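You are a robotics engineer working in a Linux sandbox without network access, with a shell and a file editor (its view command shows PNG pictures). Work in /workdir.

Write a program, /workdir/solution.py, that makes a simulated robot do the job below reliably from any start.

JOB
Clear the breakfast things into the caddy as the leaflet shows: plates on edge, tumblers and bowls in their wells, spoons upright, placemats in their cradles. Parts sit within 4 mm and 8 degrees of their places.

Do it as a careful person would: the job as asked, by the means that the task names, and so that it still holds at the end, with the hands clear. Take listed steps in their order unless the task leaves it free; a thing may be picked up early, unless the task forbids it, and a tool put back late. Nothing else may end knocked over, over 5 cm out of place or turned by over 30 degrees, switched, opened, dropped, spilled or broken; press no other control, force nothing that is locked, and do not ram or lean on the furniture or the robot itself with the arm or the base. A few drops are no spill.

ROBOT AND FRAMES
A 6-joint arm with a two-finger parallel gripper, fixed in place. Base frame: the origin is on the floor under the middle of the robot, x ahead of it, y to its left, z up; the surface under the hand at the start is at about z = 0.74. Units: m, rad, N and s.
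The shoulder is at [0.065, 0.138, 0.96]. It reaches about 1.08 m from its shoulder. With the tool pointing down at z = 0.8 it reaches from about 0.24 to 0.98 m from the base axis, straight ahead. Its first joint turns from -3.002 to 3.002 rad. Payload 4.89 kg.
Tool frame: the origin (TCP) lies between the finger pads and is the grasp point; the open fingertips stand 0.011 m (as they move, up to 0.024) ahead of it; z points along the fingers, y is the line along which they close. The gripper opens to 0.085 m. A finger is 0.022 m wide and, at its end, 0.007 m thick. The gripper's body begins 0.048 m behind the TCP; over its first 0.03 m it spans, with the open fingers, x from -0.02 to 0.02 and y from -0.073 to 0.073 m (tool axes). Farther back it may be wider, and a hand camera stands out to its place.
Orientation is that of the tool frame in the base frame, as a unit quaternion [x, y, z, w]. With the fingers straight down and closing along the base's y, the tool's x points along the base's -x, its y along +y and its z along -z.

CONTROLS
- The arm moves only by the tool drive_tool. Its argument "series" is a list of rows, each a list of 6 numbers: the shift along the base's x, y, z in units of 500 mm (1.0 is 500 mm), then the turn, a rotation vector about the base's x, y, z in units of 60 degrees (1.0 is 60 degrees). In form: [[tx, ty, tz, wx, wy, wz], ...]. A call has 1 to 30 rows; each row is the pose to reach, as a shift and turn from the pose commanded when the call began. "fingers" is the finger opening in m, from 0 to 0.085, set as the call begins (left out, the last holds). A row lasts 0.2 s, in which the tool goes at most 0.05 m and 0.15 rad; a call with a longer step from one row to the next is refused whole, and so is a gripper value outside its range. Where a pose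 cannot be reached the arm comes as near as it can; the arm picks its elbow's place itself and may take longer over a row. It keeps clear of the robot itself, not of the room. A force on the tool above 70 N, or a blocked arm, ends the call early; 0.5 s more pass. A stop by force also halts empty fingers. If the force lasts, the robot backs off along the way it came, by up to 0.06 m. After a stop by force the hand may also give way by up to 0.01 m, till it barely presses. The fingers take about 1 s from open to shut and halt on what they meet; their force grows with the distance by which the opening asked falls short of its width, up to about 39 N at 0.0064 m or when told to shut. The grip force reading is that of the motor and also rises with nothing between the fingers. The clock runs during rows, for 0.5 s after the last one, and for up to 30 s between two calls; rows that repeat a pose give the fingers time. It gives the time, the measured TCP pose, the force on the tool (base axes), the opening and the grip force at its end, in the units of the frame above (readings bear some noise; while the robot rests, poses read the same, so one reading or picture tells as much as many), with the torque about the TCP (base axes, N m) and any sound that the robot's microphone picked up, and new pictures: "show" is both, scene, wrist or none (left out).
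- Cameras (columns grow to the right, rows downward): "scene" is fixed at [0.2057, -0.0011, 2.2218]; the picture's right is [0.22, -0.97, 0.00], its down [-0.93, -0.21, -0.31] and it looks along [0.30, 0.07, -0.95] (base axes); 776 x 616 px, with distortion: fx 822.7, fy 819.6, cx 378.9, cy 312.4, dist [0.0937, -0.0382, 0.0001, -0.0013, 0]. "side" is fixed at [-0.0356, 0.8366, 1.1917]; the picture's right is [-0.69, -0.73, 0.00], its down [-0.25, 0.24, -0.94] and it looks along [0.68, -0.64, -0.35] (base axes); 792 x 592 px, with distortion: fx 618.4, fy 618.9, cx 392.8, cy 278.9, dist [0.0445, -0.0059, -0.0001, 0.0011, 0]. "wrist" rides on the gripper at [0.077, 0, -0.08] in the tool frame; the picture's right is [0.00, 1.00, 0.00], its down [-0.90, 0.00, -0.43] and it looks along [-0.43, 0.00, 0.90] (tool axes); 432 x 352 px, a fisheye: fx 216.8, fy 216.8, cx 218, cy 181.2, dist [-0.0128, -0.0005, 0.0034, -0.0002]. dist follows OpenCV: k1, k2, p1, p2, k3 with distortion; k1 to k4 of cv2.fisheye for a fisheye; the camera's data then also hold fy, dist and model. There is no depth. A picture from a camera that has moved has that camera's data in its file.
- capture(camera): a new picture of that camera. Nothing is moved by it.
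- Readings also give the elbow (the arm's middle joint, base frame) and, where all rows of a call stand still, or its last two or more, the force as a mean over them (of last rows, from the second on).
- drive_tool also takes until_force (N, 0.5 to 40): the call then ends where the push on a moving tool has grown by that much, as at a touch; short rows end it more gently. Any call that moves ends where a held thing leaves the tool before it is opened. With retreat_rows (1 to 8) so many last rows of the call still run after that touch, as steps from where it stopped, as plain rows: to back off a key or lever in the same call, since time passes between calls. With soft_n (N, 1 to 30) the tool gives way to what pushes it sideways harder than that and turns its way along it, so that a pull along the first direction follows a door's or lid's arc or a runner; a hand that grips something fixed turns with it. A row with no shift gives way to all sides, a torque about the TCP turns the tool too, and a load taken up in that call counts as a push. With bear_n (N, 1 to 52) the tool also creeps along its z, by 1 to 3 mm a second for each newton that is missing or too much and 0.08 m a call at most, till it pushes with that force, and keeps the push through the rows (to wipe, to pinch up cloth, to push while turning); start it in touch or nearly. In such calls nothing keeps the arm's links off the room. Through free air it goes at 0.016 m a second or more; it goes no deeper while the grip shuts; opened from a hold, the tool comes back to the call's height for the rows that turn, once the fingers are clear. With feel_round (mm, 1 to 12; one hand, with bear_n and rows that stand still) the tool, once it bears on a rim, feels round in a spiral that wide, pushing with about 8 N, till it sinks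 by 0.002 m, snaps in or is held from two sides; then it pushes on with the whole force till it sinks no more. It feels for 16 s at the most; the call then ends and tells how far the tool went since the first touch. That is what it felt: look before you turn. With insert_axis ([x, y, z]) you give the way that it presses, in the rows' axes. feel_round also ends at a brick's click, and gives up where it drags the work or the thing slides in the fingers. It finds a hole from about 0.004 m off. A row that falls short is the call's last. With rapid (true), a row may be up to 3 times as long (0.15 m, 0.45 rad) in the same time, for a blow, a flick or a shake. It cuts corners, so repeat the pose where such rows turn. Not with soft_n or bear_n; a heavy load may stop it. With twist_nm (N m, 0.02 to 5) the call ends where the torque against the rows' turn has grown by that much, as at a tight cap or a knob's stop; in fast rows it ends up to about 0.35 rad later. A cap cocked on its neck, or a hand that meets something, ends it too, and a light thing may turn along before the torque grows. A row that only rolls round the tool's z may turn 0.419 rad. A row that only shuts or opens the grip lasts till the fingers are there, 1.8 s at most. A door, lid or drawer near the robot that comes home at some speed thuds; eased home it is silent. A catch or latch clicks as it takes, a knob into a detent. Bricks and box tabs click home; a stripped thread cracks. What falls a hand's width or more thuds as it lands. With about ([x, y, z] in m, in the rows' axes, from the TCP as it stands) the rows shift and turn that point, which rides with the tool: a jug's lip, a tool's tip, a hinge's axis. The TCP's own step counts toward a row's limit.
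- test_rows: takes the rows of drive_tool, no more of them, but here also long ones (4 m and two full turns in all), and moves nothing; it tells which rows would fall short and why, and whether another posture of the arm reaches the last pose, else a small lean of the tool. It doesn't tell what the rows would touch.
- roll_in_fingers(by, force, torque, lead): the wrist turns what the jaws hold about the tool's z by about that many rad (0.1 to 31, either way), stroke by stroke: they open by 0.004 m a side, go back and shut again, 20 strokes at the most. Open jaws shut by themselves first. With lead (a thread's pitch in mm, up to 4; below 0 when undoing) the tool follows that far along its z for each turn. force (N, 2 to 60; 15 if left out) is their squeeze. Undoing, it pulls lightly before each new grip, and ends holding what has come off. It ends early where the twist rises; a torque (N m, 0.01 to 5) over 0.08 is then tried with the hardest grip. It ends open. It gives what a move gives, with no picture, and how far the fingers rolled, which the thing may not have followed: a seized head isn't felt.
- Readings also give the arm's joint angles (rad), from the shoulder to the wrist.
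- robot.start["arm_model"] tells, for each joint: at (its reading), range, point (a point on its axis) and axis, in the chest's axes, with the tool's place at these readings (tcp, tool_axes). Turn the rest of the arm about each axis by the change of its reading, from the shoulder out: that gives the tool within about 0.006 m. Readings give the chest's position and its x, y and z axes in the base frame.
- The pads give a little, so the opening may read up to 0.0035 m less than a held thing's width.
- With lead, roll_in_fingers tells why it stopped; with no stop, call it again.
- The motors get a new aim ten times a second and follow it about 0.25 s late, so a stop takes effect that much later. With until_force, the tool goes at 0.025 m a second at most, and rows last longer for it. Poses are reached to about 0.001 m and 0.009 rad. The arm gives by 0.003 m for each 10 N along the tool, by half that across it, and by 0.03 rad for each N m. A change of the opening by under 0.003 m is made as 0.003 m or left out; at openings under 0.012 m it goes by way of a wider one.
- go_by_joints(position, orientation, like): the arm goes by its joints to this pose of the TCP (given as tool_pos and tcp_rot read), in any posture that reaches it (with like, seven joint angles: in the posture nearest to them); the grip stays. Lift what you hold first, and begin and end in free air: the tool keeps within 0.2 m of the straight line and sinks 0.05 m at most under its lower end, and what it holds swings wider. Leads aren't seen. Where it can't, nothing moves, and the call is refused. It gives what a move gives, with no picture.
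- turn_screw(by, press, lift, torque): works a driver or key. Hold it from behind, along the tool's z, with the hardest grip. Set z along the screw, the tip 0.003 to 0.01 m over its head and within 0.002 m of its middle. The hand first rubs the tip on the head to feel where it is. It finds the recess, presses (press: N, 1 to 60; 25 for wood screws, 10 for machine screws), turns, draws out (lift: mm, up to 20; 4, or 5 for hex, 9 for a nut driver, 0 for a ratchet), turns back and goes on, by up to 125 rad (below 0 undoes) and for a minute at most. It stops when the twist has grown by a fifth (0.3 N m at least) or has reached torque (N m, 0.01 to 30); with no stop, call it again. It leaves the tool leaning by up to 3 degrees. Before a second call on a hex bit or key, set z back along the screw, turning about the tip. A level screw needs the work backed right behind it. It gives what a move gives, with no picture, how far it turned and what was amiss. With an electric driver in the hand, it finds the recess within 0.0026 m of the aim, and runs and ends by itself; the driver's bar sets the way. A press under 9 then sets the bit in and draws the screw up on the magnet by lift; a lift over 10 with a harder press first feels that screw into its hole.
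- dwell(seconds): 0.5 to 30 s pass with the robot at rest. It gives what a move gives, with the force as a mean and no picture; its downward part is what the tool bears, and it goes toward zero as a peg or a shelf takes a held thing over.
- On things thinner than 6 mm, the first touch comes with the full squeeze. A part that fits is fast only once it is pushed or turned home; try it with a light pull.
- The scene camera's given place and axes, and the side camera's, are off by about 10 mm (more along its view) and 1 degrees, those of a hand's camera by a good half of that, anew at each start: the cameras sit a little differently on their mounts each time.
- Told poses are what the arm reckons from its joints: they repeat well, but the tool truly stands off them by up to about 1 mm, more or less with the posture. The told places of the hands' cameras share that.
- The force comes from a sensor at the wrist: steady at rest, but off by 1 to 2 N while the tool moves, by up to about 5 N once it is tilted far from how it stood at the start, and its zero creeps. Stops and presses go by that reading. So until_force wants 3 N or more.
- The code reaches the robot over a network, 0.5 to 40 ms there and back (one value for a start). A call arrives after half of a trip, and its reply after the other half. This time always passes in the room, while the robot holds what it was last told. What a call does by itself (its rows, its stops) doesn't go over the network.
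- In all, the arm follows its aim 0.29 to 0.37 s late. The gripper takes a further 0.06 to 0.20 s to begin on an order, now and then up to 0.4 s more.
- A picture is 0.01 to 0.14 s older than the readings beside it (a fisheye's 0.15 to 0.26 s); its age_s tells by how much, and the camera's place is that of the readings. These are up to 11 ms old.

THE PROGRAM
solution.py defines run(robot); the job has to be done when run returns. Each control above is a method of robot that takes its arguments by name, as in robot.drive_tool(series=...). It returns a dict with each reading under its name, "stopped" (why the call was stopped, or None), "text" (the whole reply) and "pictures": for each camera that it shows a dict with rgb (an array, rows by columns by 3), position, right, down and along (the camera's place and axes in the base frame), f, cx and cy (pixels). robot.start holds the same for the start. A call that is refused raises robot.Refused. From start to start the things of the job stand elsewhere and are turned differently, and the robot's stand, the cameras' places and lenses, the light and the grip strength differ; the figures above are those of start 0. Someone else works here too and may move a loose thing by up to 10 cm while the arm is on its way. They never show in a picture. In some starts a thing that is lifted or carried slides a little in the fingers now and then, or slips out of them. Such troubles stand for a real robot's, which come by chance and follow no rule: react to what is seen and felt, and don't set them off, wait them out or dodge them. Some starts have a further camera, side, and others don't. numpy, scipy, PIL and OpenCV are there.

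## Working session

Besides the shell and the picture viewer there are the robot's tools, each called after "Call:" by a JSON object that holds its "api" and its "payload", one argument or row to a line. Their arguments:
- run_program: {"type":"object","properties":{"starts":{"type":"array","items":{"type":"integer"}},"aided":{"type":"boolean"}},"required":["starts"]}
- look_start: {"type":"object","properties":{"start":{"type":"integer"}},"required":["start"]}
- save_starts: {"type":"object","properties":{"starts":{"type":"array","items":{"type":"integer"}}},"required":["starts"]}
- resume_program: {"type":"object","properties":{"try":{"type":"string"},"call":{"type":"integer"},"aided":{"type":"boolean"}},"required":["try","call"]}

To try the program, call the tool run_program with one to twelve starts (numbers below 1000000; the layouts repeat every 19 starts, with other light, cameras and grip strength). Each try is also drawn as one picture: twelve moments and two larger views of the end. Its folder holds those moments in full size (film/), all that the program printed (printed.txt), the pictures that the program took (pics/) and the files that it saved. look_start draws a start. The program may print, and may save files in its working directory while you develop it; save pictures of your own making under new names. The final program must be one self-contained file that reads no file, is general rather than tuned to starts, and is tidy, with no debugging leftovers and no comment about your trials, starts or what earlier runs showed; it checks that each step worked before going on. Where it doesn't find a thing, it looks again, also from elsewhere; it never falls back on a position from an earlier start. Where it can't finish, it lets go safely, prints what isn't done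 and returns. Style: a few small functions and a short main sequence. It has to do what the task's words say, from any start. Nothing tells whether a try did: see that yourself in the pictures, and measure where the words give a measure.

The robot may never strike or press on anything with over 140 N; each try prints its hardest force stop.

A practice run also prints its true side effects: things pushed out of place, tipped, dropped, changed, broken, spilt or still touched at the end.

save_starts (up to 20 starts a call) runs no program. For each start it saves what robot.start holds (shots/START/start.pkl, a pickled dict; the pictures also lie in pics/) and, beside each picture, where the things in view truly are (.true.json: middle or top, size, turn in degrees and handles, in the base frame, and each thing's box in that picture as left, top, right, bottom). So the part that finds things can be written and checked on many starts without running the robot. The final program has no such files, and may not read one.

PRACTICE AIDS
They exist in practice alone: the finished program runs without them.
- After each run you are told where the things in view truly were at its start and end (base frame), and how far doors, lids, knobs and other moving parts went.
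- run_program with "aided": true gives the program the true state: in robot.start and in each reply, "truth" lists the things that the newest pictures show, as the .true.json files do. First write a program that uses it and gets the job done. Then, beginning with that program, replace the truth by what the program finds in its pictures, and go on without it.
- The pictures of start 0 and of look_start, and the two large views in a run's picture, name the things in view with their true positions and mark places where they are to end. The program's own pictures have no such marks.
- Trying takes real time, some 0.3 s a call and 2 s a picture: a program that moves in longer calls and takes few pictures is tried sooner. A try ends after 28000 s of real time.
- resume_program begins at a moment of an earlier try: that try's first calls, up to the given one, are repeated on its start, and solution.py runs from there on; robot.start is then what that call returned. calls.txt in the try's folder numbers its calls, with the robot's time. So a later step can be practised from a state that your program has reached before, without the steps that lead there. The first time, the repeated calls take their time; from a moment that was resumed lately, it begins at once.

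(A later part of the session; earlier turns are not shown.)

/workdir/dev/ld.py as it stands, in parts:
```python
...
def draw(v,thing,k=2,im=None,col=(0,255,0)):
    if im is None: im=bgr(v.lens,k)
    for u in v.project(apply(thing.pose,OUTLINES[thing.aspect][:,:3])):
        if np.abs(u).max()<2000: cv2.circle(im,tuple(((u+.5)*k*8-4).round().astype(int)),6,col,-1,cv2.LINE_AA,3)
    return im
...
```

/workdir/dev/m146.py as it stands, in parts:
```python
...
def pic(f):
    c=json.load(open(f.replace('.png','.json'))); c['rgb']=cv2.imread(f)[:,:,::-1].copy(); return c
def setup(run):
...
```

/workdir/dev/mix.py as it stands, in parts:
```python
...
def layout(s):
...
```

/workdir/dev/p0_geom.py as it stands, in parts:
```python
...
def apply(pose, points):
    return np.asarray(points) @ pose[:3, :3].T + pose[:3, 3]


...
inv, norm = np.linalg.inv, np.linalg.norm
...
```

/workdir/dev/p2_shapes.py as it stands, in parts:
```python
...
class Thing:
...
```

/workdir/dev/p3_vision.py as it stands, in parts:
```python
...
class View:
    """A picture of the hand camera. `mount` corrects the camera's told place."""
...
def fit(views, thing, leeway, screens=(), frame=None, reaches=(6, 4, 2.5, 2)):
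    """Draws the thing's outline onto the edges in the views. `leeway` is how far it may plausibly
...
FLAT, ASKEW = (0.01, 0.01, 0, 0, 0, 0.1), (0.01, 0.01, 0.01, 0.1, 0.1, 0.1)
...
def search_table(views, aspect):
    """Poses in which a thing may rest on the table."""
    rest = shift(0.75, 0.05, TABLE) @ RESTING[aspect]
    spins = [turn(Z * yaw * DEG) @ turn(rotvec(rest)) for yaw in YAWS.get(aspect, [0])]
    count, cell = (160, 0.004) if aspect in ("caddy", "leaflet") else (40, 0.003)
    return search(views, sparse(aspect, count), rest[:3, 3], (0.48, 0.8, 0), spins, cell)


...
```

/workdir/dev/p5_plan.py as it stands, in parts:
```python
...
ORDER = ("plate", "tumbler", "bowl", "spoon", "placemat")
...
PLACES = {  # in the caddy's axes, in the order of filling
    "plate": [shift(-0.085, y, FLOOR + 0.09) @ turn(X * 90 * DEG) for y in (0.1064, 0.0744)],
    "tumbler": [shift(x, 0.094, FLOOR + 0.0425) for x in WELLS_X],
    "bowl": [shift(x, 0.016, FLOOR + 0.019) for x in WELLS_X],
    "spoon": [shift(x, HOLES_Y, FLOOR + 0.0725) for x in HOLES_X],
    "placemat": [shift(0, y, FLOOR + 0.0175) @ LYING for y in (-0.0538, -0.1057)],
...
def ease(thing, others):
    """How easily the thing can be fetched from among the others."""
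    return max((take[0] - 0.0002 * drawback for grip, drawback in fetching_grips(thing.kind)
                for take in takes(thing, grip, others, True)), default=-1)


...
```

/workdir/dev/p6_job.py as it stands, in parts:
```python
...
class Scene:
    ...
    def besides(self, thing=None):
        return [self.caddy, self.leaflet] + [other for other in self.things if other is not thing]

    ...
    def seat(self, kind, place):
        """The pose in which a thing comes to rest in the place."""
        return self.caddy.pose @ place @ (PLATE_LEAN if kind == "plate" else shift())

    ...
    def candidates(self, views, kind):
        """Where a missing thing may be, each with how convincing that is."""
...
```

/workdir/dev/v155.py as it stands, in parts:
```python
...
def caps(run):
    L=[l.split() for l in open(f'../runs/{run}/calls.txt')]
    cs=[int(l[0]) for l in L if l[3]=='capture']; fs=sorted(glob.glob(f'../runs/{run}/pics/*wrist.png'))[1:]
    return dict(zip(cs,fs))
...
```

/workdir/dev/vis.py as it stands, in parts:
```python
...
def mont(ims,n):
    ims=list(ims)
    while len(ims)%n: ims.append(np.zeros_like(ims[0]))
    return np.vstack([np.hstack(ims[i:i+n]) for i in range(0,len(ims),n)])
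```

```bash
cd /workdir; cat dev/p6_job.py
```

```text
# ---------------------------------------------------------------- keeping track of the things

MOUNT = (0.006, 0.006, 0.006, 0.012, 0.012, 0.012)  # how far the hand camera may be off its told place
IN_SLOT = (0.005, 0, 0.001, 0.02, 0.005, 0)  # how a racked plate may roll and lean
SLACK = {  # how far a thing may be off its seat, along the caddy's axes and in tilt
    "plate": (0.001, 0.004, 0.004, 0.1), "tumbler": (0.004, 0.004, 0.004, 0.1), "bowl": (0.004, 0.004, 0.004, 0.1),
    "spoon": (0.004, 0.004, 0.004, 0.037), "placemat": (0.002, 0.004, 0.004, 0.1)}
SURVEYS = [[turn(Z * bearing * DEG) @ shift(radius, 0, height) @ DOWN for bearing, radius in stops]
           for height, stops in ((1.1, ((-38, 0.55), (4, 0.5), (46, 0.55), (36, 0.83), (4, 0.83), (-30, 0.83))),
                                 (1.04, ((-42, 0.7), (-20, 0.88), (22, 0.9), (46, 0.78), (26, 0.58), (-18, 0.58))))]


def around(point, away=0.33):
    """Tool poses from which the camera sees a point of the table from several sides."""
    x, y = point[:2]
    return [shift(x, y, TABLE + 0.03) @ turn(Z * (np.arctan2(y, x) + yaw * DEG)) @ turn(-Y * tilt * DEG) @ DOWN
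            @ shift(0.35 * away - 0.077, 0, 0.08 - 0.937 * away)
            for yaw, tilt in ((-160, 0), (-80, 0), (0, 20), (100, 0))]


def refit(views, thing, leeway, screens, reaches=(6, 4, 2.5, 2)):
    """Fits a thing. A placemat looks much the same all along, so it is tried at several offsets."""
    slides = (0, -0.009, 0.009, -0.018, 0.018, -0.028, 0.028) if thing.kind == "placemat" else (0,)
    starts = [Thing(thing.kind, thing.pose @ shift(z=slide)) for slide in slides]
    return max((fit(views, start, leeway, screens, reaches=reaches) for start in starts), key=lambda seen: seen.share)


def confirm(views, thing, screens):
    """The thing's pose as the views show it: unchanged if they don't show it well, None if it is gone."""
    views = [view for view in views if norm((view.camera - thing.pose)[:3, 3]) < 0.42]
    if not views or thing.aspect == "racked":  # that is left to check_rack
        return thing.pose
    if thing.aspect == "standing":  # it can only lean in its hole
        seen = fit(views, thing, (0.001, 0.001, 0, 0.05, 0.05, 0), screens, thing.pose @ shift(z=-0.0535))
    else:
        seen = refit(views, thing, FLAT, screens)
    moved = norm((seen.pose - thing.pose)[:3, 3])
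    if thing.kind == "spoon" and not thing.resting and len(views) < 2:  # one view only tells that it is there
        seen.pose, moved = thing.pose, 0
    faint = thing.aspect != thing.kind  # it shows only a part of its outline
    if seen.sight > 0.4 and (moved > 0.012 or seen.share < (0.35 if thing.resting and not faint else 0.15)):
        return None
    clear = seen.sight > 0.25 and seen.share > (0.25 if faint else 0.4)
    return seen.pose if clear and moved < 0.012 else thing.pose


class Scene:
    def __init__(self, caddy, leaflet):
        self.caddy, self.leaflet, self.things = caddy, leaflet, []
        self.busy = caddy   # what the hand last worked on
        self.doubt = None   # a point round which things have to be looked for anew
        self.fresh = False  # whether nothing was moved since the last stocktaking
        self.failed = []    # tool poses of grasps that came to nothing

    def besides(self, thing=None):
        return [self.caddy, self.leaflet] + [other for other in self.things if other is not thing]

    def of(self, kind):
        return [thing for thing in self.things if thing.kind == kind]

    def seat(self, kind, place):
        """The pose in which a thing comes to rest in the place."""
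        return self.caddy.pose @ place @ (PLATE_LEAN if kind == "plate" else shift())

    def misfit(self, thing, place):
        """How far the thing is from sitting in the place; up to 1 is well within what is allowed."""
        seat = self.seat(thing.kind, place)
        apart = (thing.pose - seat)[:3, 3] @ self.caddy.pose[:3, :3]
        parallel = thing.pose[:3, 2] @ seat[:3, 2]
        tilt = np.arccos(np.clip(abs(parallel) if thing.kind == "placemat" else parallel, -1, 1))
        return max(np.abs([*apart, tilt]) / SLACK[thing.kind])

    def unfilled(self, allowed):
        return [(kind, place) for kind in ORDER for place in PLACES[kind]
                if not any(self.misfit(thing, place) < allowed for thing in self.of(kind))]

    def check(self, view, things, screens):
        """Makes sure that those of the things that the view shows are still where they were."""
        for thing in [] if self.fresh else things:
            if thing.resting and confirm([view], thing, [other for other in screens if other is not thing]) is None:
                raise Setback(f"the {thing.kind} has been moved")

    def candidates(self, views, kind):
        """Where a missing thing may be, each with how convincing that is."""
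        guesses = [(0.12, self.seat(kind, place) @ turn(Z * (kind == "spoon")), FLAT)
                   for place in PLACES[kind] if self.doubt is not None]
        for aspect in (kind, f"toppled {kind}") if kind in CUPS and self.doubt is not None else (kind,):
            bonus = 0.05 if aspect == kind else 0.1
            for score, pose in search_table(views, aspect)[:7]:
                if distance([self.caddy], Thing(kind, pose).surface()).min() < -0.004:
                    guesses.append((bonus - 0.1, shift(z=FLOOR) @ pose, ASKEW))
                elif score > 0.25 and distance([self.leaflet], pose[None, :3, 3])[0] > 0:
                    guesses.append((bonus, pose, FLAT))
            if self.doubt is not None:
                guesses += [(bonus - 0.1, pose, ASKEW) for _, pose in search_askew(views, aspect, self.doubt)]
        for bonus, pose, leeway in guesses:
            near = sorted(views, key=lambda view: norm((view.camera - pose)[:3, 3]))[:5]
            seen = refit(near, Thing(kind, pose), leeway, self.besides(), (4, 3, 2))
            lowest = seen.surface()[:, 2].min() - TABLE
            if lowest > -0.015 and min(lowest, distance(self.besides(), seen.surface()).min()) < 0.004:
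                yield seen.share * min(seen.sight / 1.5, 1) + bonus, seen

    def revise(self, views):
        """Brings the known things into line with the views, and forgets those that are gone."""
        pose = confirm(views, self.caddy, self.besides())
        motion = (find_caddy(views, (6, 4, 3, 2)).pose if pose is None else pose) @ inv(self.caddy.pose)
        for thing in [self.caddy] + [thing for thing in self.things if not thing.resting]:
            thing.pose = motion @ thing.pose
        for thing in self.things[:]:
            pose = confirm(views, thing, self.besides(thing))
            if pose is None:
                self.things.remove(thing)
            else:
                thing.pose = pose

    def complete(self, views):
        """Adds the missing things that the views show."""
        missing = [kind for kind in ORDER if views and len(self.of(kind)) < 2]
        found = [guess for kind in missing for guess in self.candidates(views, kind)]
        for quality, thing in sorted(found, key=lambda guess: -guess[0]):
            clash = any(min(distance([a], b.core()).min() for a, b in ((thing, other), (other, thing))) < -0.002
                        for other in self.things)
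            if quality > 0.5 and len(self.of(thing.kind)) < 2 and not clash:
                self.things.append(thing)


def find_caddy(views, reaches):
    caddy = Thing("caddy", search_table(views, "caddy")[0][1])
    return fit(views, caddy, FLAT, [caddy], reaches=reaches)


def explore(hand):
    """Finds the caddy and the leaflet, fits the camera's mount on the caddy, then finds the things."""
    views = []
    for poses in SURVEYS:
        views += hand.tour(poses, [])
        caddy, leaflet = find_caddy(views, (4, 3)), Thing("leaflet", search_table(views, "leaflet")[0][1])
        views += hand.tour(around(caddy.pose[:3, 3], 0.27), [leaflet])
        for seen, reaches in ((views[:len(poses)], (4, 3)), (views, (8, 6, 4)), (views, (3, 2, 1.5))):
            caddy = fit(seen, caddy, FLAT + MOUNT, [caddy], reaches=reaches)
        if caddy.share > 0.3:
            scene = Scene(caddy, fit(views, leaflet, FLAT, [caddy]))
            take_stock(hand, scene, [[], SURVEYS[1]], views)
            hand.area = footprint(scene.besides())
            return scene
    raise Setback("the caddy was not found")


def take_stock(hand, scene, tours, views=()):
    """Makes one tour after the other until all things are accounted for."""
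    for poses in tours:
        views = [*views, *hand.tour(poses, scene.besides())]
        scene.revise(views)
        check_rack(hand, scene)
        scene.complete(views)
        if len(scene.things) == 2 * len(ORDER):
            break
    scene.doubt, scene.fresh = None, True


def check_rack(hand, scene):
    """Sees which slots hold a plate, and how it has rolled and leans. Steel on edge mirrors the
    wood, so that it shows well only from close by, in front and above."""
    lying = [plate for plate in scene.of("plate") if plate.resting]
    poses = [scene.caddy.pose @ shift(-0.085, y, 0.237) @ turn(Z * 90 * DEG) @ DOWN for y in (0.05, 0.02)]
    views = hand.tour(poses if len(lying) < 2 else [], scene.besides())
    for place in PLACES["plate"][::-1] if views else []:
        seat = scene.seat("plate", place)
        known = next((plate for plate in scene.of("plate") if norm((plate.pose - seat)[:3, 3]) < 0.02), None)
        starts = [Thing("plate", seat @ shift(roll)) for roll in (0, -0.006, 0.006, -0.012, 0.012)]
        seen = max((fit(views, start, IN_SLOT, scene.besides(known), start.pose) for start in starts),
                   key=lambda seen: seen.share)
        if seen.share > 0.25 and (known or len(scene.of("plate")) < 2):
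            scene.things = scene.besides(known)[2:] + [seen]
        elif known and known.aspect == "racked":
            scene.things.remove(known)
            raise Setback("a plate is not in its slot")


# ---------------------------------------------------------------- the job

IN_HAND = {"spoon": (0, 0.0005, 0.004, 0.01, 0, 0), "placemat": (0.003, 0.0005, 0.004, 0.01, 0.03, 0),
           **dict.fromkeys(("plate", "tumbler", "bowl"), (0.004, 0.001, 0.004, 0.02, 0.05, 0))}


def holds(hand, kind):
    taper = 0.005 if kind == "tumbler" else 0
    return hand.opening > 0.001 and -0.004 - taper < hand.opening - WIDTH[kind] < 0.004


def check_grip(hand, load):
    """Sees how the load now sits in the fingers. Returns the picture."""
    if not holds(hand, load.kind):
        raise Setback(f"the {load.kind} has slipped out")
    view, held = hand.look(), Thing(load.kind, hand.pose @ load.pose)
    load.pose = inv(hand.pose) @ fit([view], held, IN_HAND[load.kind], (), held.pose, (10, 6, 4, 2.5, 2)).pose
    return view


def grasp(hand, scene, thing, spin, opening, grip):
    hand.fingers(min(opening, hand.opening))
    try:
        hand.travel(backed(thing.pose @ spin @ grip), scene.besides())
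    except Setback:
        scene.failed.append(thing.pose @ spin @ grip)
        raise
    hand.fingers(opening)
    view = hand.look()
    pose = confirm([view], thing, scene.besides(thing))
    if pose is None:
        raise Setback(f"the {thing.kind} is not where it was")
    thing.pose = pose
    scene.check(view, scene.besides(thing)[2:], scene.besides())
    tool = pose @ spin @ grip
    hand.move(backed(tool))
    landed = hand.feel(tool, 6) > 0.005
    if not landed and thing.kind == "spoon" and abs(tool[:3, 1] @ pose[:3, 1]) < 0.99:
        hand.move(shift(z=-0.004) @ hand.pose, pace=0.001)  # skewed jaws only catch it right on the table
    hand.fingers(opening if landed else 0)
    if landed or not holds(hand, thing.kind):
        scene.failed.append(tool)
        raise Setback(f"the fingers did not get hold of the {thing.kind}")


def lining_up(scene, thing, goal):
    """Stops on the way to the goal. A placemat that falls askew on the caddy rolls far, so it is
    turned into line beside the caddy and brought in lengthwise."""
    x = apply(inv(scene.caddy.pose), thing.pose[:3, 3])[0]
    stop = Thing(thing.kind, goal.copy())
    stop.pose[:3, 3] = apply(scene.caddy.pose, (0.34 * np.sign(x), -0.08, 0.029))
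    wanted = thing.kind == "placemat" and abs(x) > 0.2 and not Thing(thing.kind, goal).resting
    return [stop.pose] if wanted and distance(scene.besides(), stop.surface()).min() > 0.015 else []


def deliver(hand, scene, thing, load, goal):
    """Carries the load over the goal and lowers it by feel. Returns how far short it came to rest."""
    far = norm((thing.pose - goal)[:3, 3]) > 0.012
    hover = shift(z=HOVER[load.kind] if far else 0.004)
    hand.move((shift(z=0.011) if thing.resting else hover) @ hand.pose, pace=0.006)
    if far:
        check_grip(hand, load)
        for stop in lining_up(scene, thing, goal) + [hover @ goal]:
            hand.travel(stop @ inv(load.pose), scene.besides(), load)
    view = check_grip(hand, load)
    scene.check(view, [scene.caddy], scene.besides(thing) + [Thing(load.kind, hand.pose @ load.pose)])
    aim = goal @ inv(load.pose)
    hand.move(hover @ aim)
    short = hand.feel(shift(z=-0.002) @ aim, pace=0.0014)
    if short > 0.02 or not holds(hand, load.kind):
        hand.move(hover @ aim)
        raise Setback(f"the {load.kind} did not go in")
    return short


def transfer(hand, scene, thing, spin, opening, grip, goal):
    """Takes the thing to the goal, and sees where it has come to rest. If that fails, puts it back."""
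    scene.busy = thing
    grasp(hand, scene, thing, spin, opening, grip)
    origin, load = hand.pose, Thing(thing.kind, inv(grip))
    scene.things.remove(thing)
    try:
        short = deliver(hand, scene, thing, load, goal)
    except Setback:
        hand.fingers(0)
        if holds(hand, thing.kind):
            scene.failed.append(origin)
            hand.travel(shift(z=0.025) @ origin, scene.besides(), load)
            hand.feel(origin, pace=0.002)
        thing.pose = hand.pose @ load.pose
        raise
    hand.fingers(NARROW[thing.kind])
    thing.pose = goal @ PLATE_LEAN if thing.kind == "plate" and goal[2, 2] < 0.5 else goal
    hand.move(backed(hand.pose, 0.03 if thing.kind == "plate" else 0.045), pace=0.008)
    pose = confirm([hand.look()], thing, scene.besides())
    if pose is None or short > 0.007:
        raise Setback(f"the {thing.kind} may not be where it was put")
    thing.pose, scene.fresh = pose, False
    scene.things.append(thing)


def relocate(hand, scene, thing, goals, later):
    """Takes the thing to one of the goals, or else lays it ready on the table. A grasp that has
    failed is repeated only where there is no other. Tells whether there was a way."""
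    others = scene.besides(thing)
    for failed in [scene.failed] * bool(scene.failed) + [[]]:
        plan = choose(thing, goals, others, failed) or fetching_plan(thing, hand.area, others, later, failed)
        if plan:
            transfer(hand, scene, thing, *plan)
            return True
    return False


def trundle(hand, scene, plate, seat):
    """Rolls a racked plate along its slot to its seat, with the shut fingers resting on its top."""
    scene.busy, others, caddy = plate, scene.besides(plate), scene.caddy.pose
    way = np.clip((seat - plate.pose)[:3, 3] @ caddy[:3, 0], -0.008, 0.008) * caddy[:3, 0]
    top = shift(*apply(plate.pose, (0, 0.09, 0.007)) - way / 2 - caddy[:3, 3]) @ caddy @ DOWN
    start = max((backed(top, fingertips(0)) @ spin for spin in spins(Z, (-90, 90))),
                key=lambda pose: merit(pose, 0, others))
    hand.fingers(0)
    hand.travel(backed(start, 0.012), scene.besides())
    if not 0.001 < hand.feel(backed(start, -0.006), 4, pace=0.0014) < 0.01:
        raise Setback("the fingers missed the plate's top")
    pressed = backed(hand.pose, -0.0018)
    hand.move(pressed, shift(*2 * way) @ pressed, pace=0.001)  # a wheel's top goes twice as far as its middle
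    hand.move(backed(hand.pose, 0.02), pace=0.004)


def square(hand, scene, spoon, seat):
    """Pinches a standing spoon by its bowl and sets it upright, turned the way the leaflet shows.
    Then looks from two sides whether it has stayed so."""
    scene.busy, others, options = spoon, scene.besides(spoon), []
    for flip, spin in product(FLIPS, FLIPS):
        grip = shift(z=0.066) @ DOWN @ turn(Z * 90 * DEG) @ flip
        start, end = spoon.pose @ grip, seat @ spin @ grip
        worst = min(merit(pose, 0.032, others) for pose in between(start, end, np.linspace(0, 1, 7)))
        options.append((worst - 0.003 * norm(rotvec(end @ inv(start))), start, end))
    _, start, end = max(options, key=lambda option: option[0])
    hand.fingers(min(hand.opening, 0.032))
    hand.travel(backed(start, 0.05), scene.besides())
    hand.fingers(0.032)
    if hand.feel(start, 4) > 0.005:
        raise Setback("the fingers landed on the spoon")
    hand.fingers(0.003)
    hand.move(end, pace=0.03)
    if not 0.004 < hand.opening < 0.009:
        raise Setback("the fingers missed the spoon's bowl")
    hand.fingers(0.02)
    spoon.pose = seat
    hand.move(backed(end, 0.05))
    views = [hand.look()]
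    crosswise = [backed(end, 0.05) @ spin for spin in spins(Z, (-90, 90))]
    hand.move(max(crosswise, key=lambda pose: merit(pose, 0.02, others)), pace=0.03)
    pose = confirm(views + [hand.look()], spoon, others)
    if pose is None:
        raise Setback("the spoon is not in its hole")
    spoon.pose = pose


def fetch_awkward(hand, scene):
    """Lays ready what the arm could hardly get at once the things before it are in the caddy."""
    for rank, kind in enumerate(ORDER[1:], 1):
        later = [scene.caddy, scene.leaflet] + [thing for thing in scene.things if thing.kind in ORDER[rank + 1:]]
        later += [Thing(before, scene.seat(before, place)) for before in ORDER[:rank] for place in PLACES[before]]
        for thing in scene.of(kind):
            ease_later = ease(thing, later)
            if ease_later < 0.008 and ease(thing, scene.besides(thing)) > ease_later + 0.005:
                relocate(hand, scene, thing, [], later)
    return True


def fill(hand, scene, kind, place, allowed):
    """Does the next thing that the place needs. Tells whether nothing more can be done for it."""
    if kind == "plate":
        check_rack(hand, scene)
    seat = scene.seat(kind, place)
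    free = [thing for thing in scene.of(kind)
            if all(other is place or scene.misfit(thing, other) > 3 for other in PLACES[kind])]
    onward = scene.caddy.pose[:3, 0] * (-1 if kind == "placemat" else 1)  # so that their ways don't cross
    free.sort(key=lambda thing: (min(norm((thing.pose - seat)[:3, 3]), 0.2), thing.pose[:3, 3] @ onward))
    for thing in free:
        if scene.misfit(thing, place) < allowed and (kind != "spoon" or abs(thing.pose[:3, 0] @ seat[:3, 1]) < 0.05):
            return True
        if thing.aspect in ("racked", "standing") and norm((thing.pose - seat)[:3, 3]) < 0.02:
            (trundle if kind == "plate" else square)(hand, scene, thing, seat)
            return False
        others, goals = scene.besides(thing), [scene.caddy.pose @ place @ spin for spin in PUT_SPINS[kind]]
        blocked = distance(others[1:], Thing(kind, goals[0]).surface()).min() < -0.003
        if not blocked and thing.aspect != "racked" and relocate(hand, scene, thing, goals, others):
            return False
    return True


def withdraw(hand, height=0.2):
    """Lets go and rises clear."""
    hand.fingers(min(hand.opening + 0.012, 0.085))
    rise = TABLE + height - hand.pose[2, 3]
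    if rise > 0:
        hand.follow([backed(hand.pose, 0.03), within_reach(shift(z=rise) @ backed(hand.pose, 0.03))], 0.01)


def persist(hand, scene, step):
    """Repeats a step until it is finished. After a setback, finds out anew where everything is."""
    setbacks = []
    for attempt in range(10):
        try:
            if scene.doubt is not None:
                take_stock(hand, scene, [around(scene.doubt), *SURVEYS])
            if step(attempt):
                return
        except Setback as setback:
            print(f"Looking again: {setback}")
            scene.doubt = scene.busy.pose[:3, 3]
            withdraw(hand)
            setbacks.append(str(setback))
            if setbacks.count(str(setback)) > 5:
                return


def run(robot):
    hand = Hand(robot)
    try:
        scene = explore(hand)
    except Setback as setback:
        print(f"Nothing is cleared away: {setback}")
        return
    persist(hand, scene, lambda _: fetch_awkward(hand, scene))
    for allowed in (1, 1.3, 1.5):
        for kind, place in scene.unfilled(allowed):
            persist(hand, scene, lambda attempt: fill(hand, scene, kind, place, allowed + 0.1 * attempt))
        scene.doubt = scene.caddy.pose[:3, 3]  # so that the whole caddy is looked over once more
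        persist(hand, scene, lambda _: True)
        if not scene.unfilled(1.3):
            break
    withdraw(hand, 0.3)
    for kind, _ in scene.unfilled(1.7):
        print(f"Not done: a {kind} is not in its place")
```

```bash
cd /workdir; ls runs | tail -12; ls runs/056_*169* ; cat runs/056_*169*/printed.txt; cat dev/m146.py dev/v155.py dev/ld.py; cat dev/harness.py
```

```text
054_start150
054_start160
054_start163
055_start150
055_start160
055_start163
056_start164
056_start166
056_start167
056_start168
056_start169
056_start179
calls.txt
film
film.png
pics
printed.txt
solution.py
Looking again: stopped in row 7: the held thing left the tool; the commanded pose is now the measured one
Looking again: stopped in row 30: the held thing left the tool; the commanded pose is now the measured one
Not done: a spoon is not in its place
Not done: a placemat is not in its place
exec(open('ld.py').read())
import sys
def pic(f):
    c=json.load(open(f.replace('.png','.json'))); c['rgb']=cv2.imread(f)[:,:,::-1].copy(); return c
def setup(run):
    fs=sorted(glob.glob(f'../runs/{run}/pics/*wrist.png'))
    mount=np.zeros(6)
    V=[View(pic(f),.085,mount) for f in fs[1:11]]
    caddy=find_caddy(V,(4,3))
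    for seen,reaches in ((V[:6],(4,3)),(V,(8,6,4)),(V,(3,2,1.5))): caddy=fit(seen,caddy,FLAT+MOUNT,[caddy],reaches=reaches)
    W=[View(pic(f),.085,mount) for f in fs[-6:]]
    caddy=find_caddy(W,(6,4,3,2))
    return mount,caddy,fs
if __name__=='__main__':
    out={}
    for r in sorted(glob.glob('../runs/04[12]_start*')):
        r=r.split('/')[-1]; out[r]=setup(r); out[r]=(out[r][0],out[r][1].pose,out[r][2]); print(r,flush=True)
    pickle.dump(out,open('ends.pkl','wb'))
exec(open('ld.py').read())
import sys
def caps(run):
    L=[l.split() for l in open(f'../runs/{run}/calls.txt')]
    cs=[int(l[0]) for l in L if l[3]=='capture']; fs=sorted(glob.glob(f'../runs/{run}/pics/*wrist.png'))[1:]
    return dict(zip(cs,fs))
if __name__=='__main__':
    c=caps(sys.argv[1]); ims=[]
    for n in map(int,sys.argv[2:]):
        im=cv2.imread(c[n]); im=(255*(im/255)**.75).astype(np.uint8); cv2.putText(im,str(n),(5,20),0,.7,(0,255,255),2); ims.append(im)
        j=json.load(open(c[n].replace('.png','.json'))); print(n,j['position'],j['along'])
    cv2.imwrite('/tmp/v.png',mont(ims,3))
import pickle,glob,re,time,os,json
for f in os.environ.get('PARTS','p0_geom p1_kin p2_shapes p3_vision p4_hand p5_plan p6_job').split(): exec(open(f'/workdir/dev/{f}.py').read())
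np.set_printoptions(precision=2,suppress=True,linewidth=170)
KIND={'clearing caddy':'caddy','breakfast plate':'plate','steel curry bowl':'bowl','steel tumbler':'tumbler','breakfast spoon':'spoon','rolled placemat':'placemat','leaflet':'leaflet'}
def yaw(T): return np.degrees(np.arctan2(T[1,0],T[0,0]))
def bgr(pic,k=1): return cv2.resize((255*(pic['rgb'][:,:,::-1]/255)**.75).astype(np.uint8),None,fx=k,fy=k,interpolation=cv2.INTER_CUBIC)
def draw(v,thing,k=2,im=None,col=(0,255,0)):
    if im is None: im=bgr(v.lens,k)
    for u in v.project(apply(thing.pose,OUTLINES[thing.aspect][:,:3])):
        if np.abs(u).max()<2000: cv2.circle(im,tuple(((u+.5)*k*8-4).round().astype(int)),6,col,-1,cv2.LINE_AA,3)
    return im
def mont(ims,n):
    ims=list(ims)
    while len(ims)%n: ims.append(np.zeros_like(ims[0]))
    return np.vstack([np.hstack(ims[i:i+n]) for i in range(0,len(ims),n)])
LEAF={0:(.998,.002,-85),1:(.979,-.137,-86),2:(1.003,-.209,-95),3:(1.103,-.152,-85),4:(1.057,-.067,-86),5:(.931,-.026,-86),6:(1.054,-.19,-90),7:(.941,-.077,-99),8:(.891,-.156,-93),9:(.862,-.247,-91),11:(.884,-.047,-99),12:(1.023,.01,-98),13:(1.1,-.105,-93),15:(.999,-.131,-90),17:(.945,-.053,-88),14:(.98,.014,-94),10:(.98,-.09,-88),16:(.95,-.078,-87),18:(.95,0,-93)}
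def flat(t): return Thing(KIND[t['name']],shift(*t['centre'][:2],TABLE)@turn(Z*t['yaw']*DEG)@RESTING[KIND[t['name']]])
def layout(s):
    T=[flat(t) for t in json.load(open(f'/workdir/shots/{s}/pics/000_scene.true.json'))['things'] if t['name']!='leaflet']
    return T[0],Thing('leaflet',shift(*LEAF[s][:2],TABLE)@turn(Z*LEAF[s][2]*DEG)),T[1:]
def load(run): return pickle.load(open(f'/workdir/runs/{run}/log.pkl','rb'))
def view(e,mount=None): return View(e['pic'],e['width'],e['mount'].copy() if mount is None else mount)
def tool(e): return shift(*e['tool_pos'])@turn(Rotation.from_quat(e['tcp_rot']).as_rotvec())


# ======== development harness
import pickle as _pk, traceback as _tb, time as _tm, sys as _sys
_run = run
_DROP = globals().get('_DROP')
_S = dict(n=0, hand=None, scene=None, tag='', loaded=0)
_KIND={'clearing caddy':'caddy','breakfast plate':'plate','steel curry bowl':'bowl','steel tumbler':'tumbler','breakfast spoon':'spoon','rolled placemat':'placemat','leaflet':'leaflet'}
class _Proxy:
    def __init__(s, robot): s._r = robot; s.start = robot.start; s.Refused = robot.Refused; s.log = []; s.n = 0; s.last = robot.start; s.truth = []
    def __getattr__(s, name):
        f = getattr(s._r, name)
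        def call(**k):
            s.n += 1
            r = f(**k)
            if name == 'capture':
                sc = _S['scene']; s.truth = r.get('truth') or []
                s.log.append(dict(n=s.n, pic=r['pictures'][k['camera']], tool_pos=s.last['tool_pos'], tcp_rot=s.last['tcp_rot'], width=s.last['width'], truth=r.get('truth'), mount=_S['hand'].mount.copy(),
                    known=[(t.kind, t.pose.copy()) for t in sc.besides()] if sc else [], by=_sys._getframe(2).f_code.co_name))
                print('    [pic %d call %d %s]' % (len(s.log) - 1, s.n, s.log[-1]['by']))
            elif 'tool_pos' in r:
                s.last = r
                extra = [l[:70] for l in r['text'].split('\n') if l.split(':')[0] not in ('time_s', 'tool_pos', 'tcp_rot', 'force', 'mean force', 'wrist_torque', 'width', 'grasp_force', 'stops so far', 'joint angles', 'elbow', "joints allow a turn about the tool's z of", 'chest position', 'chest axes')]
                if extra: print('    [call %d] %s F=%s w=%s' % (s.n, ' | '.join(extra), r['force'], r['width']))
            return r
        return call
def _wrap(owner, name, after):
    f = getattr(owner, name) if owner else globals()[name]
    def g(*a, **k):
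        r = f(*a, **k); after(r, *a, **k); return r
    if owner: setattr(owner, name, g)
    else: globals()[name] = g
_wrap(Hand, '__init__', lambda r, s, *a: _S.update(hand=s))
_wrap(Scene, '__init__', lambda r, s, *a: _S.update(scene=s))
def _err(t):
    d = [np.array(u['centre']) - t.pose[:3, 3] for u in _S['p'].truth if _KIND[u['name']] == t.kind]
    if t.kind == 'caddy': d = [e * (1, 1, 0) for e in d]
    return (1000 * min(d, key=norm)).round(1) if d else ''
def _fitted(r, views, thing, *a, **k):
    by = _sys._getframe(2).f_code.co_name
    if by == '<genexpr>': return
    if by == 'candidates' or r.sight < 0.4 and by == 'confirm' and _sys._getframe(3).f_code.co_name == 'check': return
    if by == 'confirm': by = _sys._getframe(3).f_code.co_name
    print('  fit %s %s n%d share %.2f sight %.2f moved %s %.1fdeg err %s' % (by, r.kind, len(views), r.share, r.sight, (1000 * (r.pose - thing.pose)[:3, 3]).round(1), norm(rotvec(r.pose @ inv(thing.pose))) / DEG, _err(r)))
_wrap(None, 'fit', _fitted); _wrap(None, 'refit', _fitted)
_cand = Scene.candidates
def _cand2(s, views, kind):
    c = sorted(_cand(s, views, kind), key=lambda g: -g[0])
    print('  cand', kind, ' '.join('%.2f(%.2f s%.1f %s t%d)' % (q, t.share, t.sight, t.pose[:3, 3].round(3), np.arccos(np.clip(t.pose[2, 2], -1, 1)) / DEG) for q, t in c[:5]))
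    return c
Scene.candidates = _cand2
_wrap(Hand, 'feel', lambda r, s, *a, **k: print('  feel short %.1f' % (1000 * r), _sys._getframe(2).f_code.co_name) if r > .0015 else 0)
_tr = transfer
def transfer(hand, scene, thing, spin, opening, grip, goal):
    print('== %s from %s to %s opening %.3f  t=%.0f cpu=%.0f' % (thing.kind, thing.pose[:3, 3].round(3), goal[:3, 3].round(3), opening, _S['p'].last['time_s'], _tm.process_time()))
    _tr(hand, scene, thing, spin, opening, grip, goal)
    print('  misfit %.2f' % min(scene.misfit(thing, p) for p in PLACES[thing.kind]), (1000 * min((((thing.pose - scene.seat(thing.kind, p))[:3, 3] @ scene.caddy.pose[:3, :3]) for p in PLACES[thing.kind]), key=norm)).round(1))
_trav = Hand.travel
def _travel(s, goal, things, load=None):
    if load is not None and _DROP:
        _S['loaded'] += 1
        rng = np.random.default_rng(int(1e6 * abs(s.mount[0])) + _S['loaded'])
        if load.kind in _DROP and _S.get(load.kind, 0) < _TIMES and rng.random() < .7:
            path = route(s.pose, goal, s.opening, things, load, s.area)
            ks = [k for k in range(2, 24) if apply(path[k], load.surface())[:, 2].min() > TABLE + _ABOVE]
            if len(ks) > 3:
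                _S[load.kind] = _S.get(load.kind, 0) + 1
                k = int(rng.choice(ks))
                s.move(*path[:k], pace=0.02)
                print('  DROP', load.kind, 'at', k, apply(inv(_S['scene'].caddy.pose), (s.pose @ load.pose)[:3, 3]).round(3))
                s.follow([path[k]], 0.005, fingers=min(s.opening + .02, .085)); s.move(backed(s.pose, .03))
                raise Setback('test drop')
    _trav(s, goal, things, load)
Hand.travel = _travel
def run(robot):
    np.set_printoptions(suppress=True, linewidth=200)
    p = _S['p'] = _Proxy(robot)
    out = _sys.stdout; _sys.stdout = open('trace.txt', 'w', buffering=1)
    try: _run(p)
    except Exception: _tb.print_exc(file=_sys.stdout); print('CRASH', file=out)
    finally:
        print('END t=%.0f cpu=%.0f' % (p.last['time_s'], _tm.process_time()))
        _sys.stdout.close(); _sys.stdout = out
        for l in open('trace.txt'):
            if l.startswith(('Look', 'Not')): _S.setdefault('said', []).append(l[:150].strip())
        import collections; print("\n".join("%s x%d" % i for i in collections.Counter(_S.get("said", [])).items()))
        _pk.dump(p.log, open('log.pkl', 'wb'))
_wrap(None, 'check_rack', lambda r, hand, scene: print('  gauged', [(1000 * min((((t.pose - scene.seat('plate', p))[:3, 3] @ scene.caddy.pose[:3, :3]) for p in PLACES['plate']), key=norm)).round(1) for t in scene.of('plate') if t.aspect == 'racked']))
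```

```bash
cd /workdir; cat dev/ck.py dev/pm.py dev/build.sh dev/ed.py; cat dev/e050.txt | head -3; ls shots | head -30
```

```text
# end lines (pasted) -> offsets in the caddy's axes, mm; the caddy's turn is told in whole degrees, so it is refined within +-0.5
exec(open('/workdir/dev/ld.py').read())
import sys
for l in open(sys.argv[1]):
    if not l.strip(): continue
    T=[(KIND[n.strip()],np.array(eval(c)),float(y)) for n,c,y in re.findall(r'([a-z ]+) middle (\[.*?\]), turned (\S+) deg',l)]
    def offs(dy):
        C=shift(*T[0][1][:2],TABLE)@turn(Z*(T[0][2]+dy)*DEG)
        return [(k,1000*min((apply(inv(C),c)-p[:3,3] for kk,c,_ in T if kk==k),key=norm)) for k in ORDER for p in PLACES[k]]
    dy=min(np.linspace(-.5,.5,11),key=lambda dy:sum((d[0]**2 if k=='plate' else d@d) for k,d in offs(dy)))
    print(l.split()[0],'%.1f'%dy,' '.join('%s %.1f'%(k[:3] if k!='placemat' else 'mat',norm(d)) for k,d in offs(dy)),'| plates',[d.round(1).tolist() for k,d in offs(dy)[:2]])
__name__='x'
exec(open('m146.py').read())
for r in sys.argv[1:]:
    mount,caddy,fs=setup(r)
    sc=Scene(caddy,Thing('leaflet',shift(2,0,0))); sc.things=[Thing(k,sc.seat(k,p)) for k in ORDER for p in PLACES[k]]
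    W=[View(pic(f),.085,mount) for f in fs[-6:]]; C=caddy.pose; o=r+' caddy %s %.2f'%((1000*C[:2,3]).round(1),yaw(C))
    for t,p in zip(sc.of('plate'),PLACES['plate']):
        s=max((fit(W[-2:],st,IN_SLOT,sc.besides(t),st.pose) for st in [Thing('plate',t.pose@shift(x)) for x in (0,-.003,.003)]),key=lambda s:s.share)
        d=1000*(apply(inv(C),s.pose[:3,3])-p[:3,3]); o+=' | plate %s %.1f'%(d.round(1),norm(d))
    for t in sc.of('placemat'):
        s=refit(W[:4],t,FLAT,sc.besides(t)); d=1000*(s.pose-t.pose)[:3,3]@C[:3,:3]; o+=' | mat %s'%d[:2].round(1)
    print(o,flush=True)
#!/bin/bash
cd /workdir/dev; cat p0_geom.py p1_kin.py p2_shapes.py p3_vision.py p4_hand.py p5_plan.py p6_job.py $@ > ../solution.py; python3 -c "import ast;ast.parse(open('../solution.py').read())"
cat p[0-6]_*.py | grep -oP '^(def|class) \K\w+' | sort | uniq -d | sed 's/^/DUPLICATE /'; awk 'length>120 {print "LONG", FILENAME, FNR}' p[0-6]_*.py
def sub(f,*pairs):
    s=open(f).read()
    for a,b in pairs:
        assert a in s,(f,a)
        s=s.replace(a,b)
    open(f,'w').write(s)
def cut(f,start,end,new):
    s=open(f).read(); a=s.index(start); b=s.index(end,a) if end else len(s)
    open(f,'w').write(s[:a]+new+s[b:])
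def anywhere(*pairs):
    import glob
    for a,b in pairs:
        hits=[f for f in sorted(glob.glob('/workdir/dev/p[0-6]_*.py')) if a in open(f).read()]
        assert len(hits)==1,(hits,a)
        sub(hits[0],(a,b))
177 : clearing caddy middle [0.7, -0.016, 0.784], turned -89.0 degrees; breakfast plate middle [0.809, 0.07, 0.841], turned -82.0 degrees; steel curry bowl middle [0.717, -0.152, 0.771], turned -103.0 degrees; steel tumbler middle [0.795, -0.072, 0.794], turned -26.0 degrees; breakfast spoon middle [0.706, 0.108, 0.824], turned 9.0 degrees; rolled placemat middle [0.594, -0.018, 0.769], turned -89.0 degrees; breakfast plate middle [0.777, 0.071, 0.841], turned -87.0 degrees; steel curry bowl middle [0.716, -0.075, 0.771], turned 66.0 degrees; steel tumbler middle [0.796, -0.151, 0.794], turned -103.0 degrees; breakfast spoon middle [0.706, 0.03, 0.824], turned 6.0 degrees; rolled placemat middle [0.647, -0.016, 0.769], turned 91.0 degrees
159 : clearing caddy middle [0.575, 0.179, 0.784], turned -93.0 degrees; breakfast plate middle [0.689, 0.258, 0.841], turned -93.0 degrees; steel curry bowl middle [0.588, 0.119, 0.771], turned 2.0 degrees; steel tumbler middle [0.666, 0.114, 0.794], turned -168.0 degrees; breakfast spoon middle [0.59, 0.302, 0.824], turned 7.0 degrees; rolled placemat middle [0.471, 0.187, 0.769], turned 87.0 degrees; breakfast plate middle [0.657, 0.259, 0.841], turned 82.0 degrees; steel curry bowl middle [0.583, 0.041, 0.771], turned -90.0 degrees; steel tumbler middle [0.659, 0.038, 0.794], turned -94.0 degrees; breakfast spoon middle [0.585, 0.222, 0.824], turned 0.0 degrees; rolled placemat middle [0.522, 0.182, 0.769], turned 87.0 degrees
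160 : clearing caddy middle [0.559, -0.029, 0.784], turned 15.0 degrees; breakfast plate middle [0.456, 0.024, 0.841], turned -161.0 degrees; steel curry bowl middle [0.687, 0.021, 0.771], turned -81.0 degrees; steel tumbler middle [0.667, 0.095, 0.794], turned 162.0 degrees; breakfast spoon middle [0.513, -0.032, 0.824], turned 112.0 degrees; rolled placemat middle [0.57, -0.082, 0.769], turned 15.0 degrees; breakfast plate middle [0.445, 0.054, 0.841], turned 16.0 degrees; steel curry bowl middle [0.61, 0.001, 0.771], turned -89.0 degrees; steel tumbler middle [0.591, 0.076, 0.794], turned 147.0 degrees; breakfast spoon middle [0.436, -0.055, 0.824], turned 107.0 degrees; rolled placemat middle [0.587, -0.132, 0.769], turned 15.0 degrees
0
1
10
11
12
13
14
15
16
17
18
2
3
4
5
6
7
8
9
```

```bash
cd /workdir/dev; sed -n 198,226p ../runs/056_start169/calls.txt | cut -c1-220; python3 v155.py 056_start169 $(awk '$4=="capture" && $1>=200 && $1<=222 {print $1}' ../runs/056_start169/calls.txt)
```

```text
198 459.0 s drive_tool
199 459.0 s capture
200 460.2 s drive_tool
201 464.6 s drive_tool
202 466.4 s drive_tool
203 467.6 s drive_tool
204 467.6 s capture
205 475.7 s drive_tool
206 477.1 s drive_tool
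207 478.9 s drive_tool
208 481.9 s drive_tool
209 487.6 s drive_tool
210 490.0 s drive_tool
211 490.0 s capture
212 493.3 s drive_tool
213 493.3 s capture
214 496.8 s drive_tool
215 496.8 s capture
216 500.9 s drive_tool
217 500.9 s capture
218 507.8 s drive_tool
219 507.8 s capture
220 508.9 s drive_tool
221 508.9 s capture
222 538.0 s drive_tool
223 541.5 s drive_tool
224 544.1 s drive_tool
225 545.5 s drive_tool
226 545.5 s capture
204 [0.7798, 0.2912, 0.8881] [-0.0033, -0.2526, -0.9675]
211 [0.8577, 0.1553, 1.0784] [-0.3831, -0.201, -0.9016]
213 [0.719, 0.2122, 1.079] [0.1322, -0.4107, -0.9021]
215 [0.5415, 0.0731, 1.0199] [0.7079, 0.0894, -0.7006]
217 [0.7902, -0.0079, 1.0789] [-0.1348, 0.4053, -0.9043]
219 [0.7029, 0.0799, 1.0566] [0.0767, -0.4274, -0.9008]
221 [0.6964, 0.1098, 1.0563] [0.0827, -0.4229, -0.9024]
```

View /tmp/v.png

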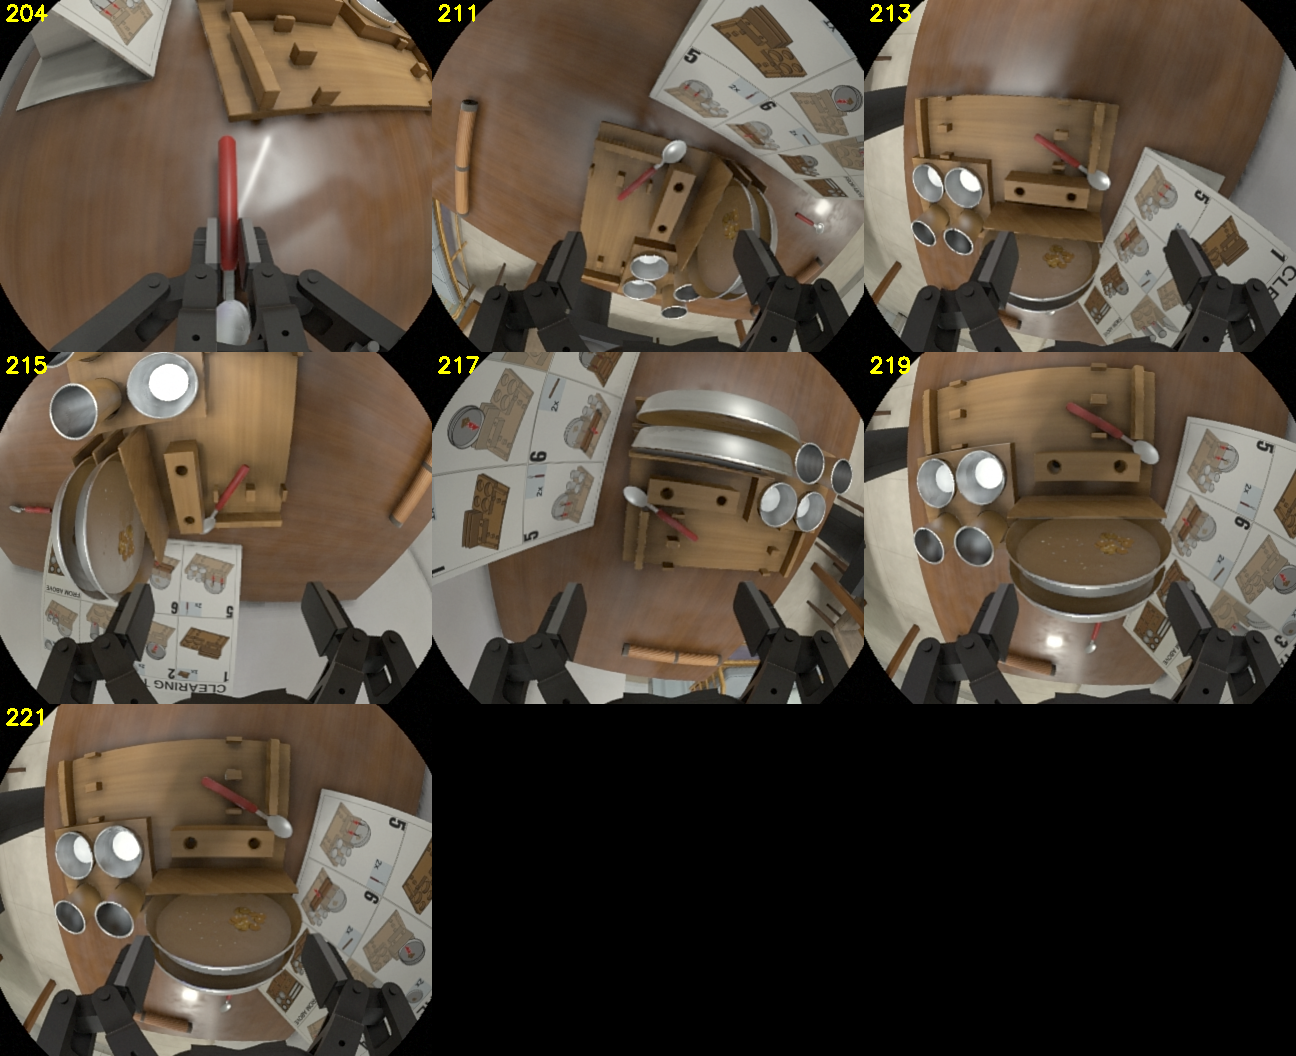

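```bash
cd /workdir/dev; cat > s169.py <<'E'
__name__='x'
exec(open('m146.py').read()); exec(open('v155.py').read())
run='056_start169'
mount,caddy,fs=setup(run); c=caps(run)
V=[View(pic(c[n]),.085,mount) for n in (211,213,215,217,219,221)]
C,L,T=layout(17)
V0=[View(pic(f),.085,mount) for f in fs[1:11]]
leaf=fit(V0,Thing('leaflet',search_table(V0,'leaflet')[0][1]),FLAT,[caddy])
sc=Scene(caddy,leaf); sc.things=[Thing(k,sc.seat(k,p)) for k in ORDER[:3] for p in PLACES[k]]
sc.doubt=np.array([.74,.1,.8])
g=sorted(sc.candidates(V[:4],'spoon'),key=lambda g:-g[0])
for q,t in g[:6]: print('%.2f'%q,t.share,t.sight,(t.pose[:3,3]*1000).round(0),1000*apply(inv(caddy.pose),t.pose[:3,3]),(t.pose[:3,2]@caddy.pose[:3,:3]))
sp=g[0][1]
cv2.imwrite('/tmp/v.png',mont([draw(v,sp) for v in V[:4]],2))
pickle.dump((caddy.pose,leaf.pose,sp.pose),open('s169.pkl','wb'))
print('ease',ease(sp,sc.besides()))
E
python3 s169.py
```

```text
0.84 0.8872464653605079 3.873015873015873 [737.  97. 757.] [-121.37  -36.99   16.84] [-0.86  0.51  0.  ]
0.84 0.8857335932985856 3.873015873015873 [737.  97. 757.] [-121.41  -37.     16.83] [-0.86  0.5   0.  ]
0.61 0.6647699926847003 4.0 [679. 117. 757.] [-68.62 -67.88  16.77] [ 0.86 -0.51  0.  ]
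0.61 0.6646411001316813 4.0 [679. 117. 757.] [-68.61 -67.91  16.78] [ 0.86 -0.51  0.  ]
0.55 0.501963520291281 2.9682539682539684 [ 799. -314.  746.] [-105.82  377.99    6.  ] [ 0.16  0.99 -0.  ]
0.48 0.4266939512825849 3.0 [ 798. -252.  746.] [-115.46  317.41    6.  ] [-0.16 -0.99  0.  ]
ease -1
```

```bash
cd /workdir/dev; cat nofetch.py; cat trials.py; cat matdrop.py | head -50; nproc
```

```text
def run(robot):
    hand = Hand(robot)
    scene = explore(hand)
    for kind, place in scene.unfilled(1)[:6]:
        persist(hand, scene, lambda attempt: fill(hand, scene, kind, place, 1 + 0.1 * attempt))
    withdraw(hand, 0.3)
TRIALS = [(x, -0.1057 - 0.0257 * x / 0.34, 0.0705, 0) for x in (-0.27, -0.23, -0.19, -0.16, -0.13, -0.09, -0.05)]


def run(robot):
    hand = Hand(robot)
    scene = explore(hand)
    back, front = PLACES["placemat"]
    persist(hand, scene, lambda attempt: fill(hand, scene, "placemat", back, 1.5))
    C = scene.caddy.pose

    def say(tag):
        r = robot.capture(camera="scene")
        out = []
        for t in r["truth"]:
            if t["name"] == "rolled placemat":
                p = apply(inv(C), t["centre"])
                if norm(p - back[:3, 3]) > 0.006:
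                    out.append("%s yaw %d" % ((1000 * p).round().astype(int), (t["yaw"] - np.degrees(np.arctan2(C[1, 0], C[0, 0])) + 90) % 180 - 90))
        print("Not", tag, out)

    def step(x, y, z, yaw):
        free = [t for t in scene.of("placemat") if scene.misfit(t, back) > 3] or scene.of("placemat")
        if not free:
            return True
        thing = free[0]
        others = scene.besides(thing)
        goals = [scene.caddy.pose @ shift(x, y, z) @ turn(Z * yaw * DEG) @ LYING @ spin for spin in PUT_SPINS["placemat"]]
        plan = choose(thing, goals, others, scene.failed) or choose(thing, goals, others, [], True)
        if not plan:
            return not relocate(hand, scene, thing, [], others)
        spin, opening, grip, goal = plan
        scene.busy = thing
        grasp(hand, scene, thing, spin, opening, grip)
        load = Thing("placemat", inv(grip))
        scene.things.remove(thing)
        hand.move(shift(z=0.011) @ hand.pose, pace=0.006)
        check_grip(hand, load)
        hand.travel(goal @ inv(load.pose), scene.besides(), load)
        hand.fingers(0.05)
        thing.pose = goal
        withdraw(hand)
        robot.dwell(seconds=4)
        say("%d %d yaw %d n%d:" % (1000 * x, 1000 * y, yaw, len(scene.things) - 7))
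        scene.doubt = goal[:3, 3]
        return True

    rng = np.random.default_rng(int(1e7 * abs(hand.mount[0])))
    for i in rng.permutation(len(TRIALS)):
        if scene.doubt is not None:
            take_stock(hand, scene, [around(scene.doubt), SURVEYS[0]])
        if not scene.of("placemat"):
2
```

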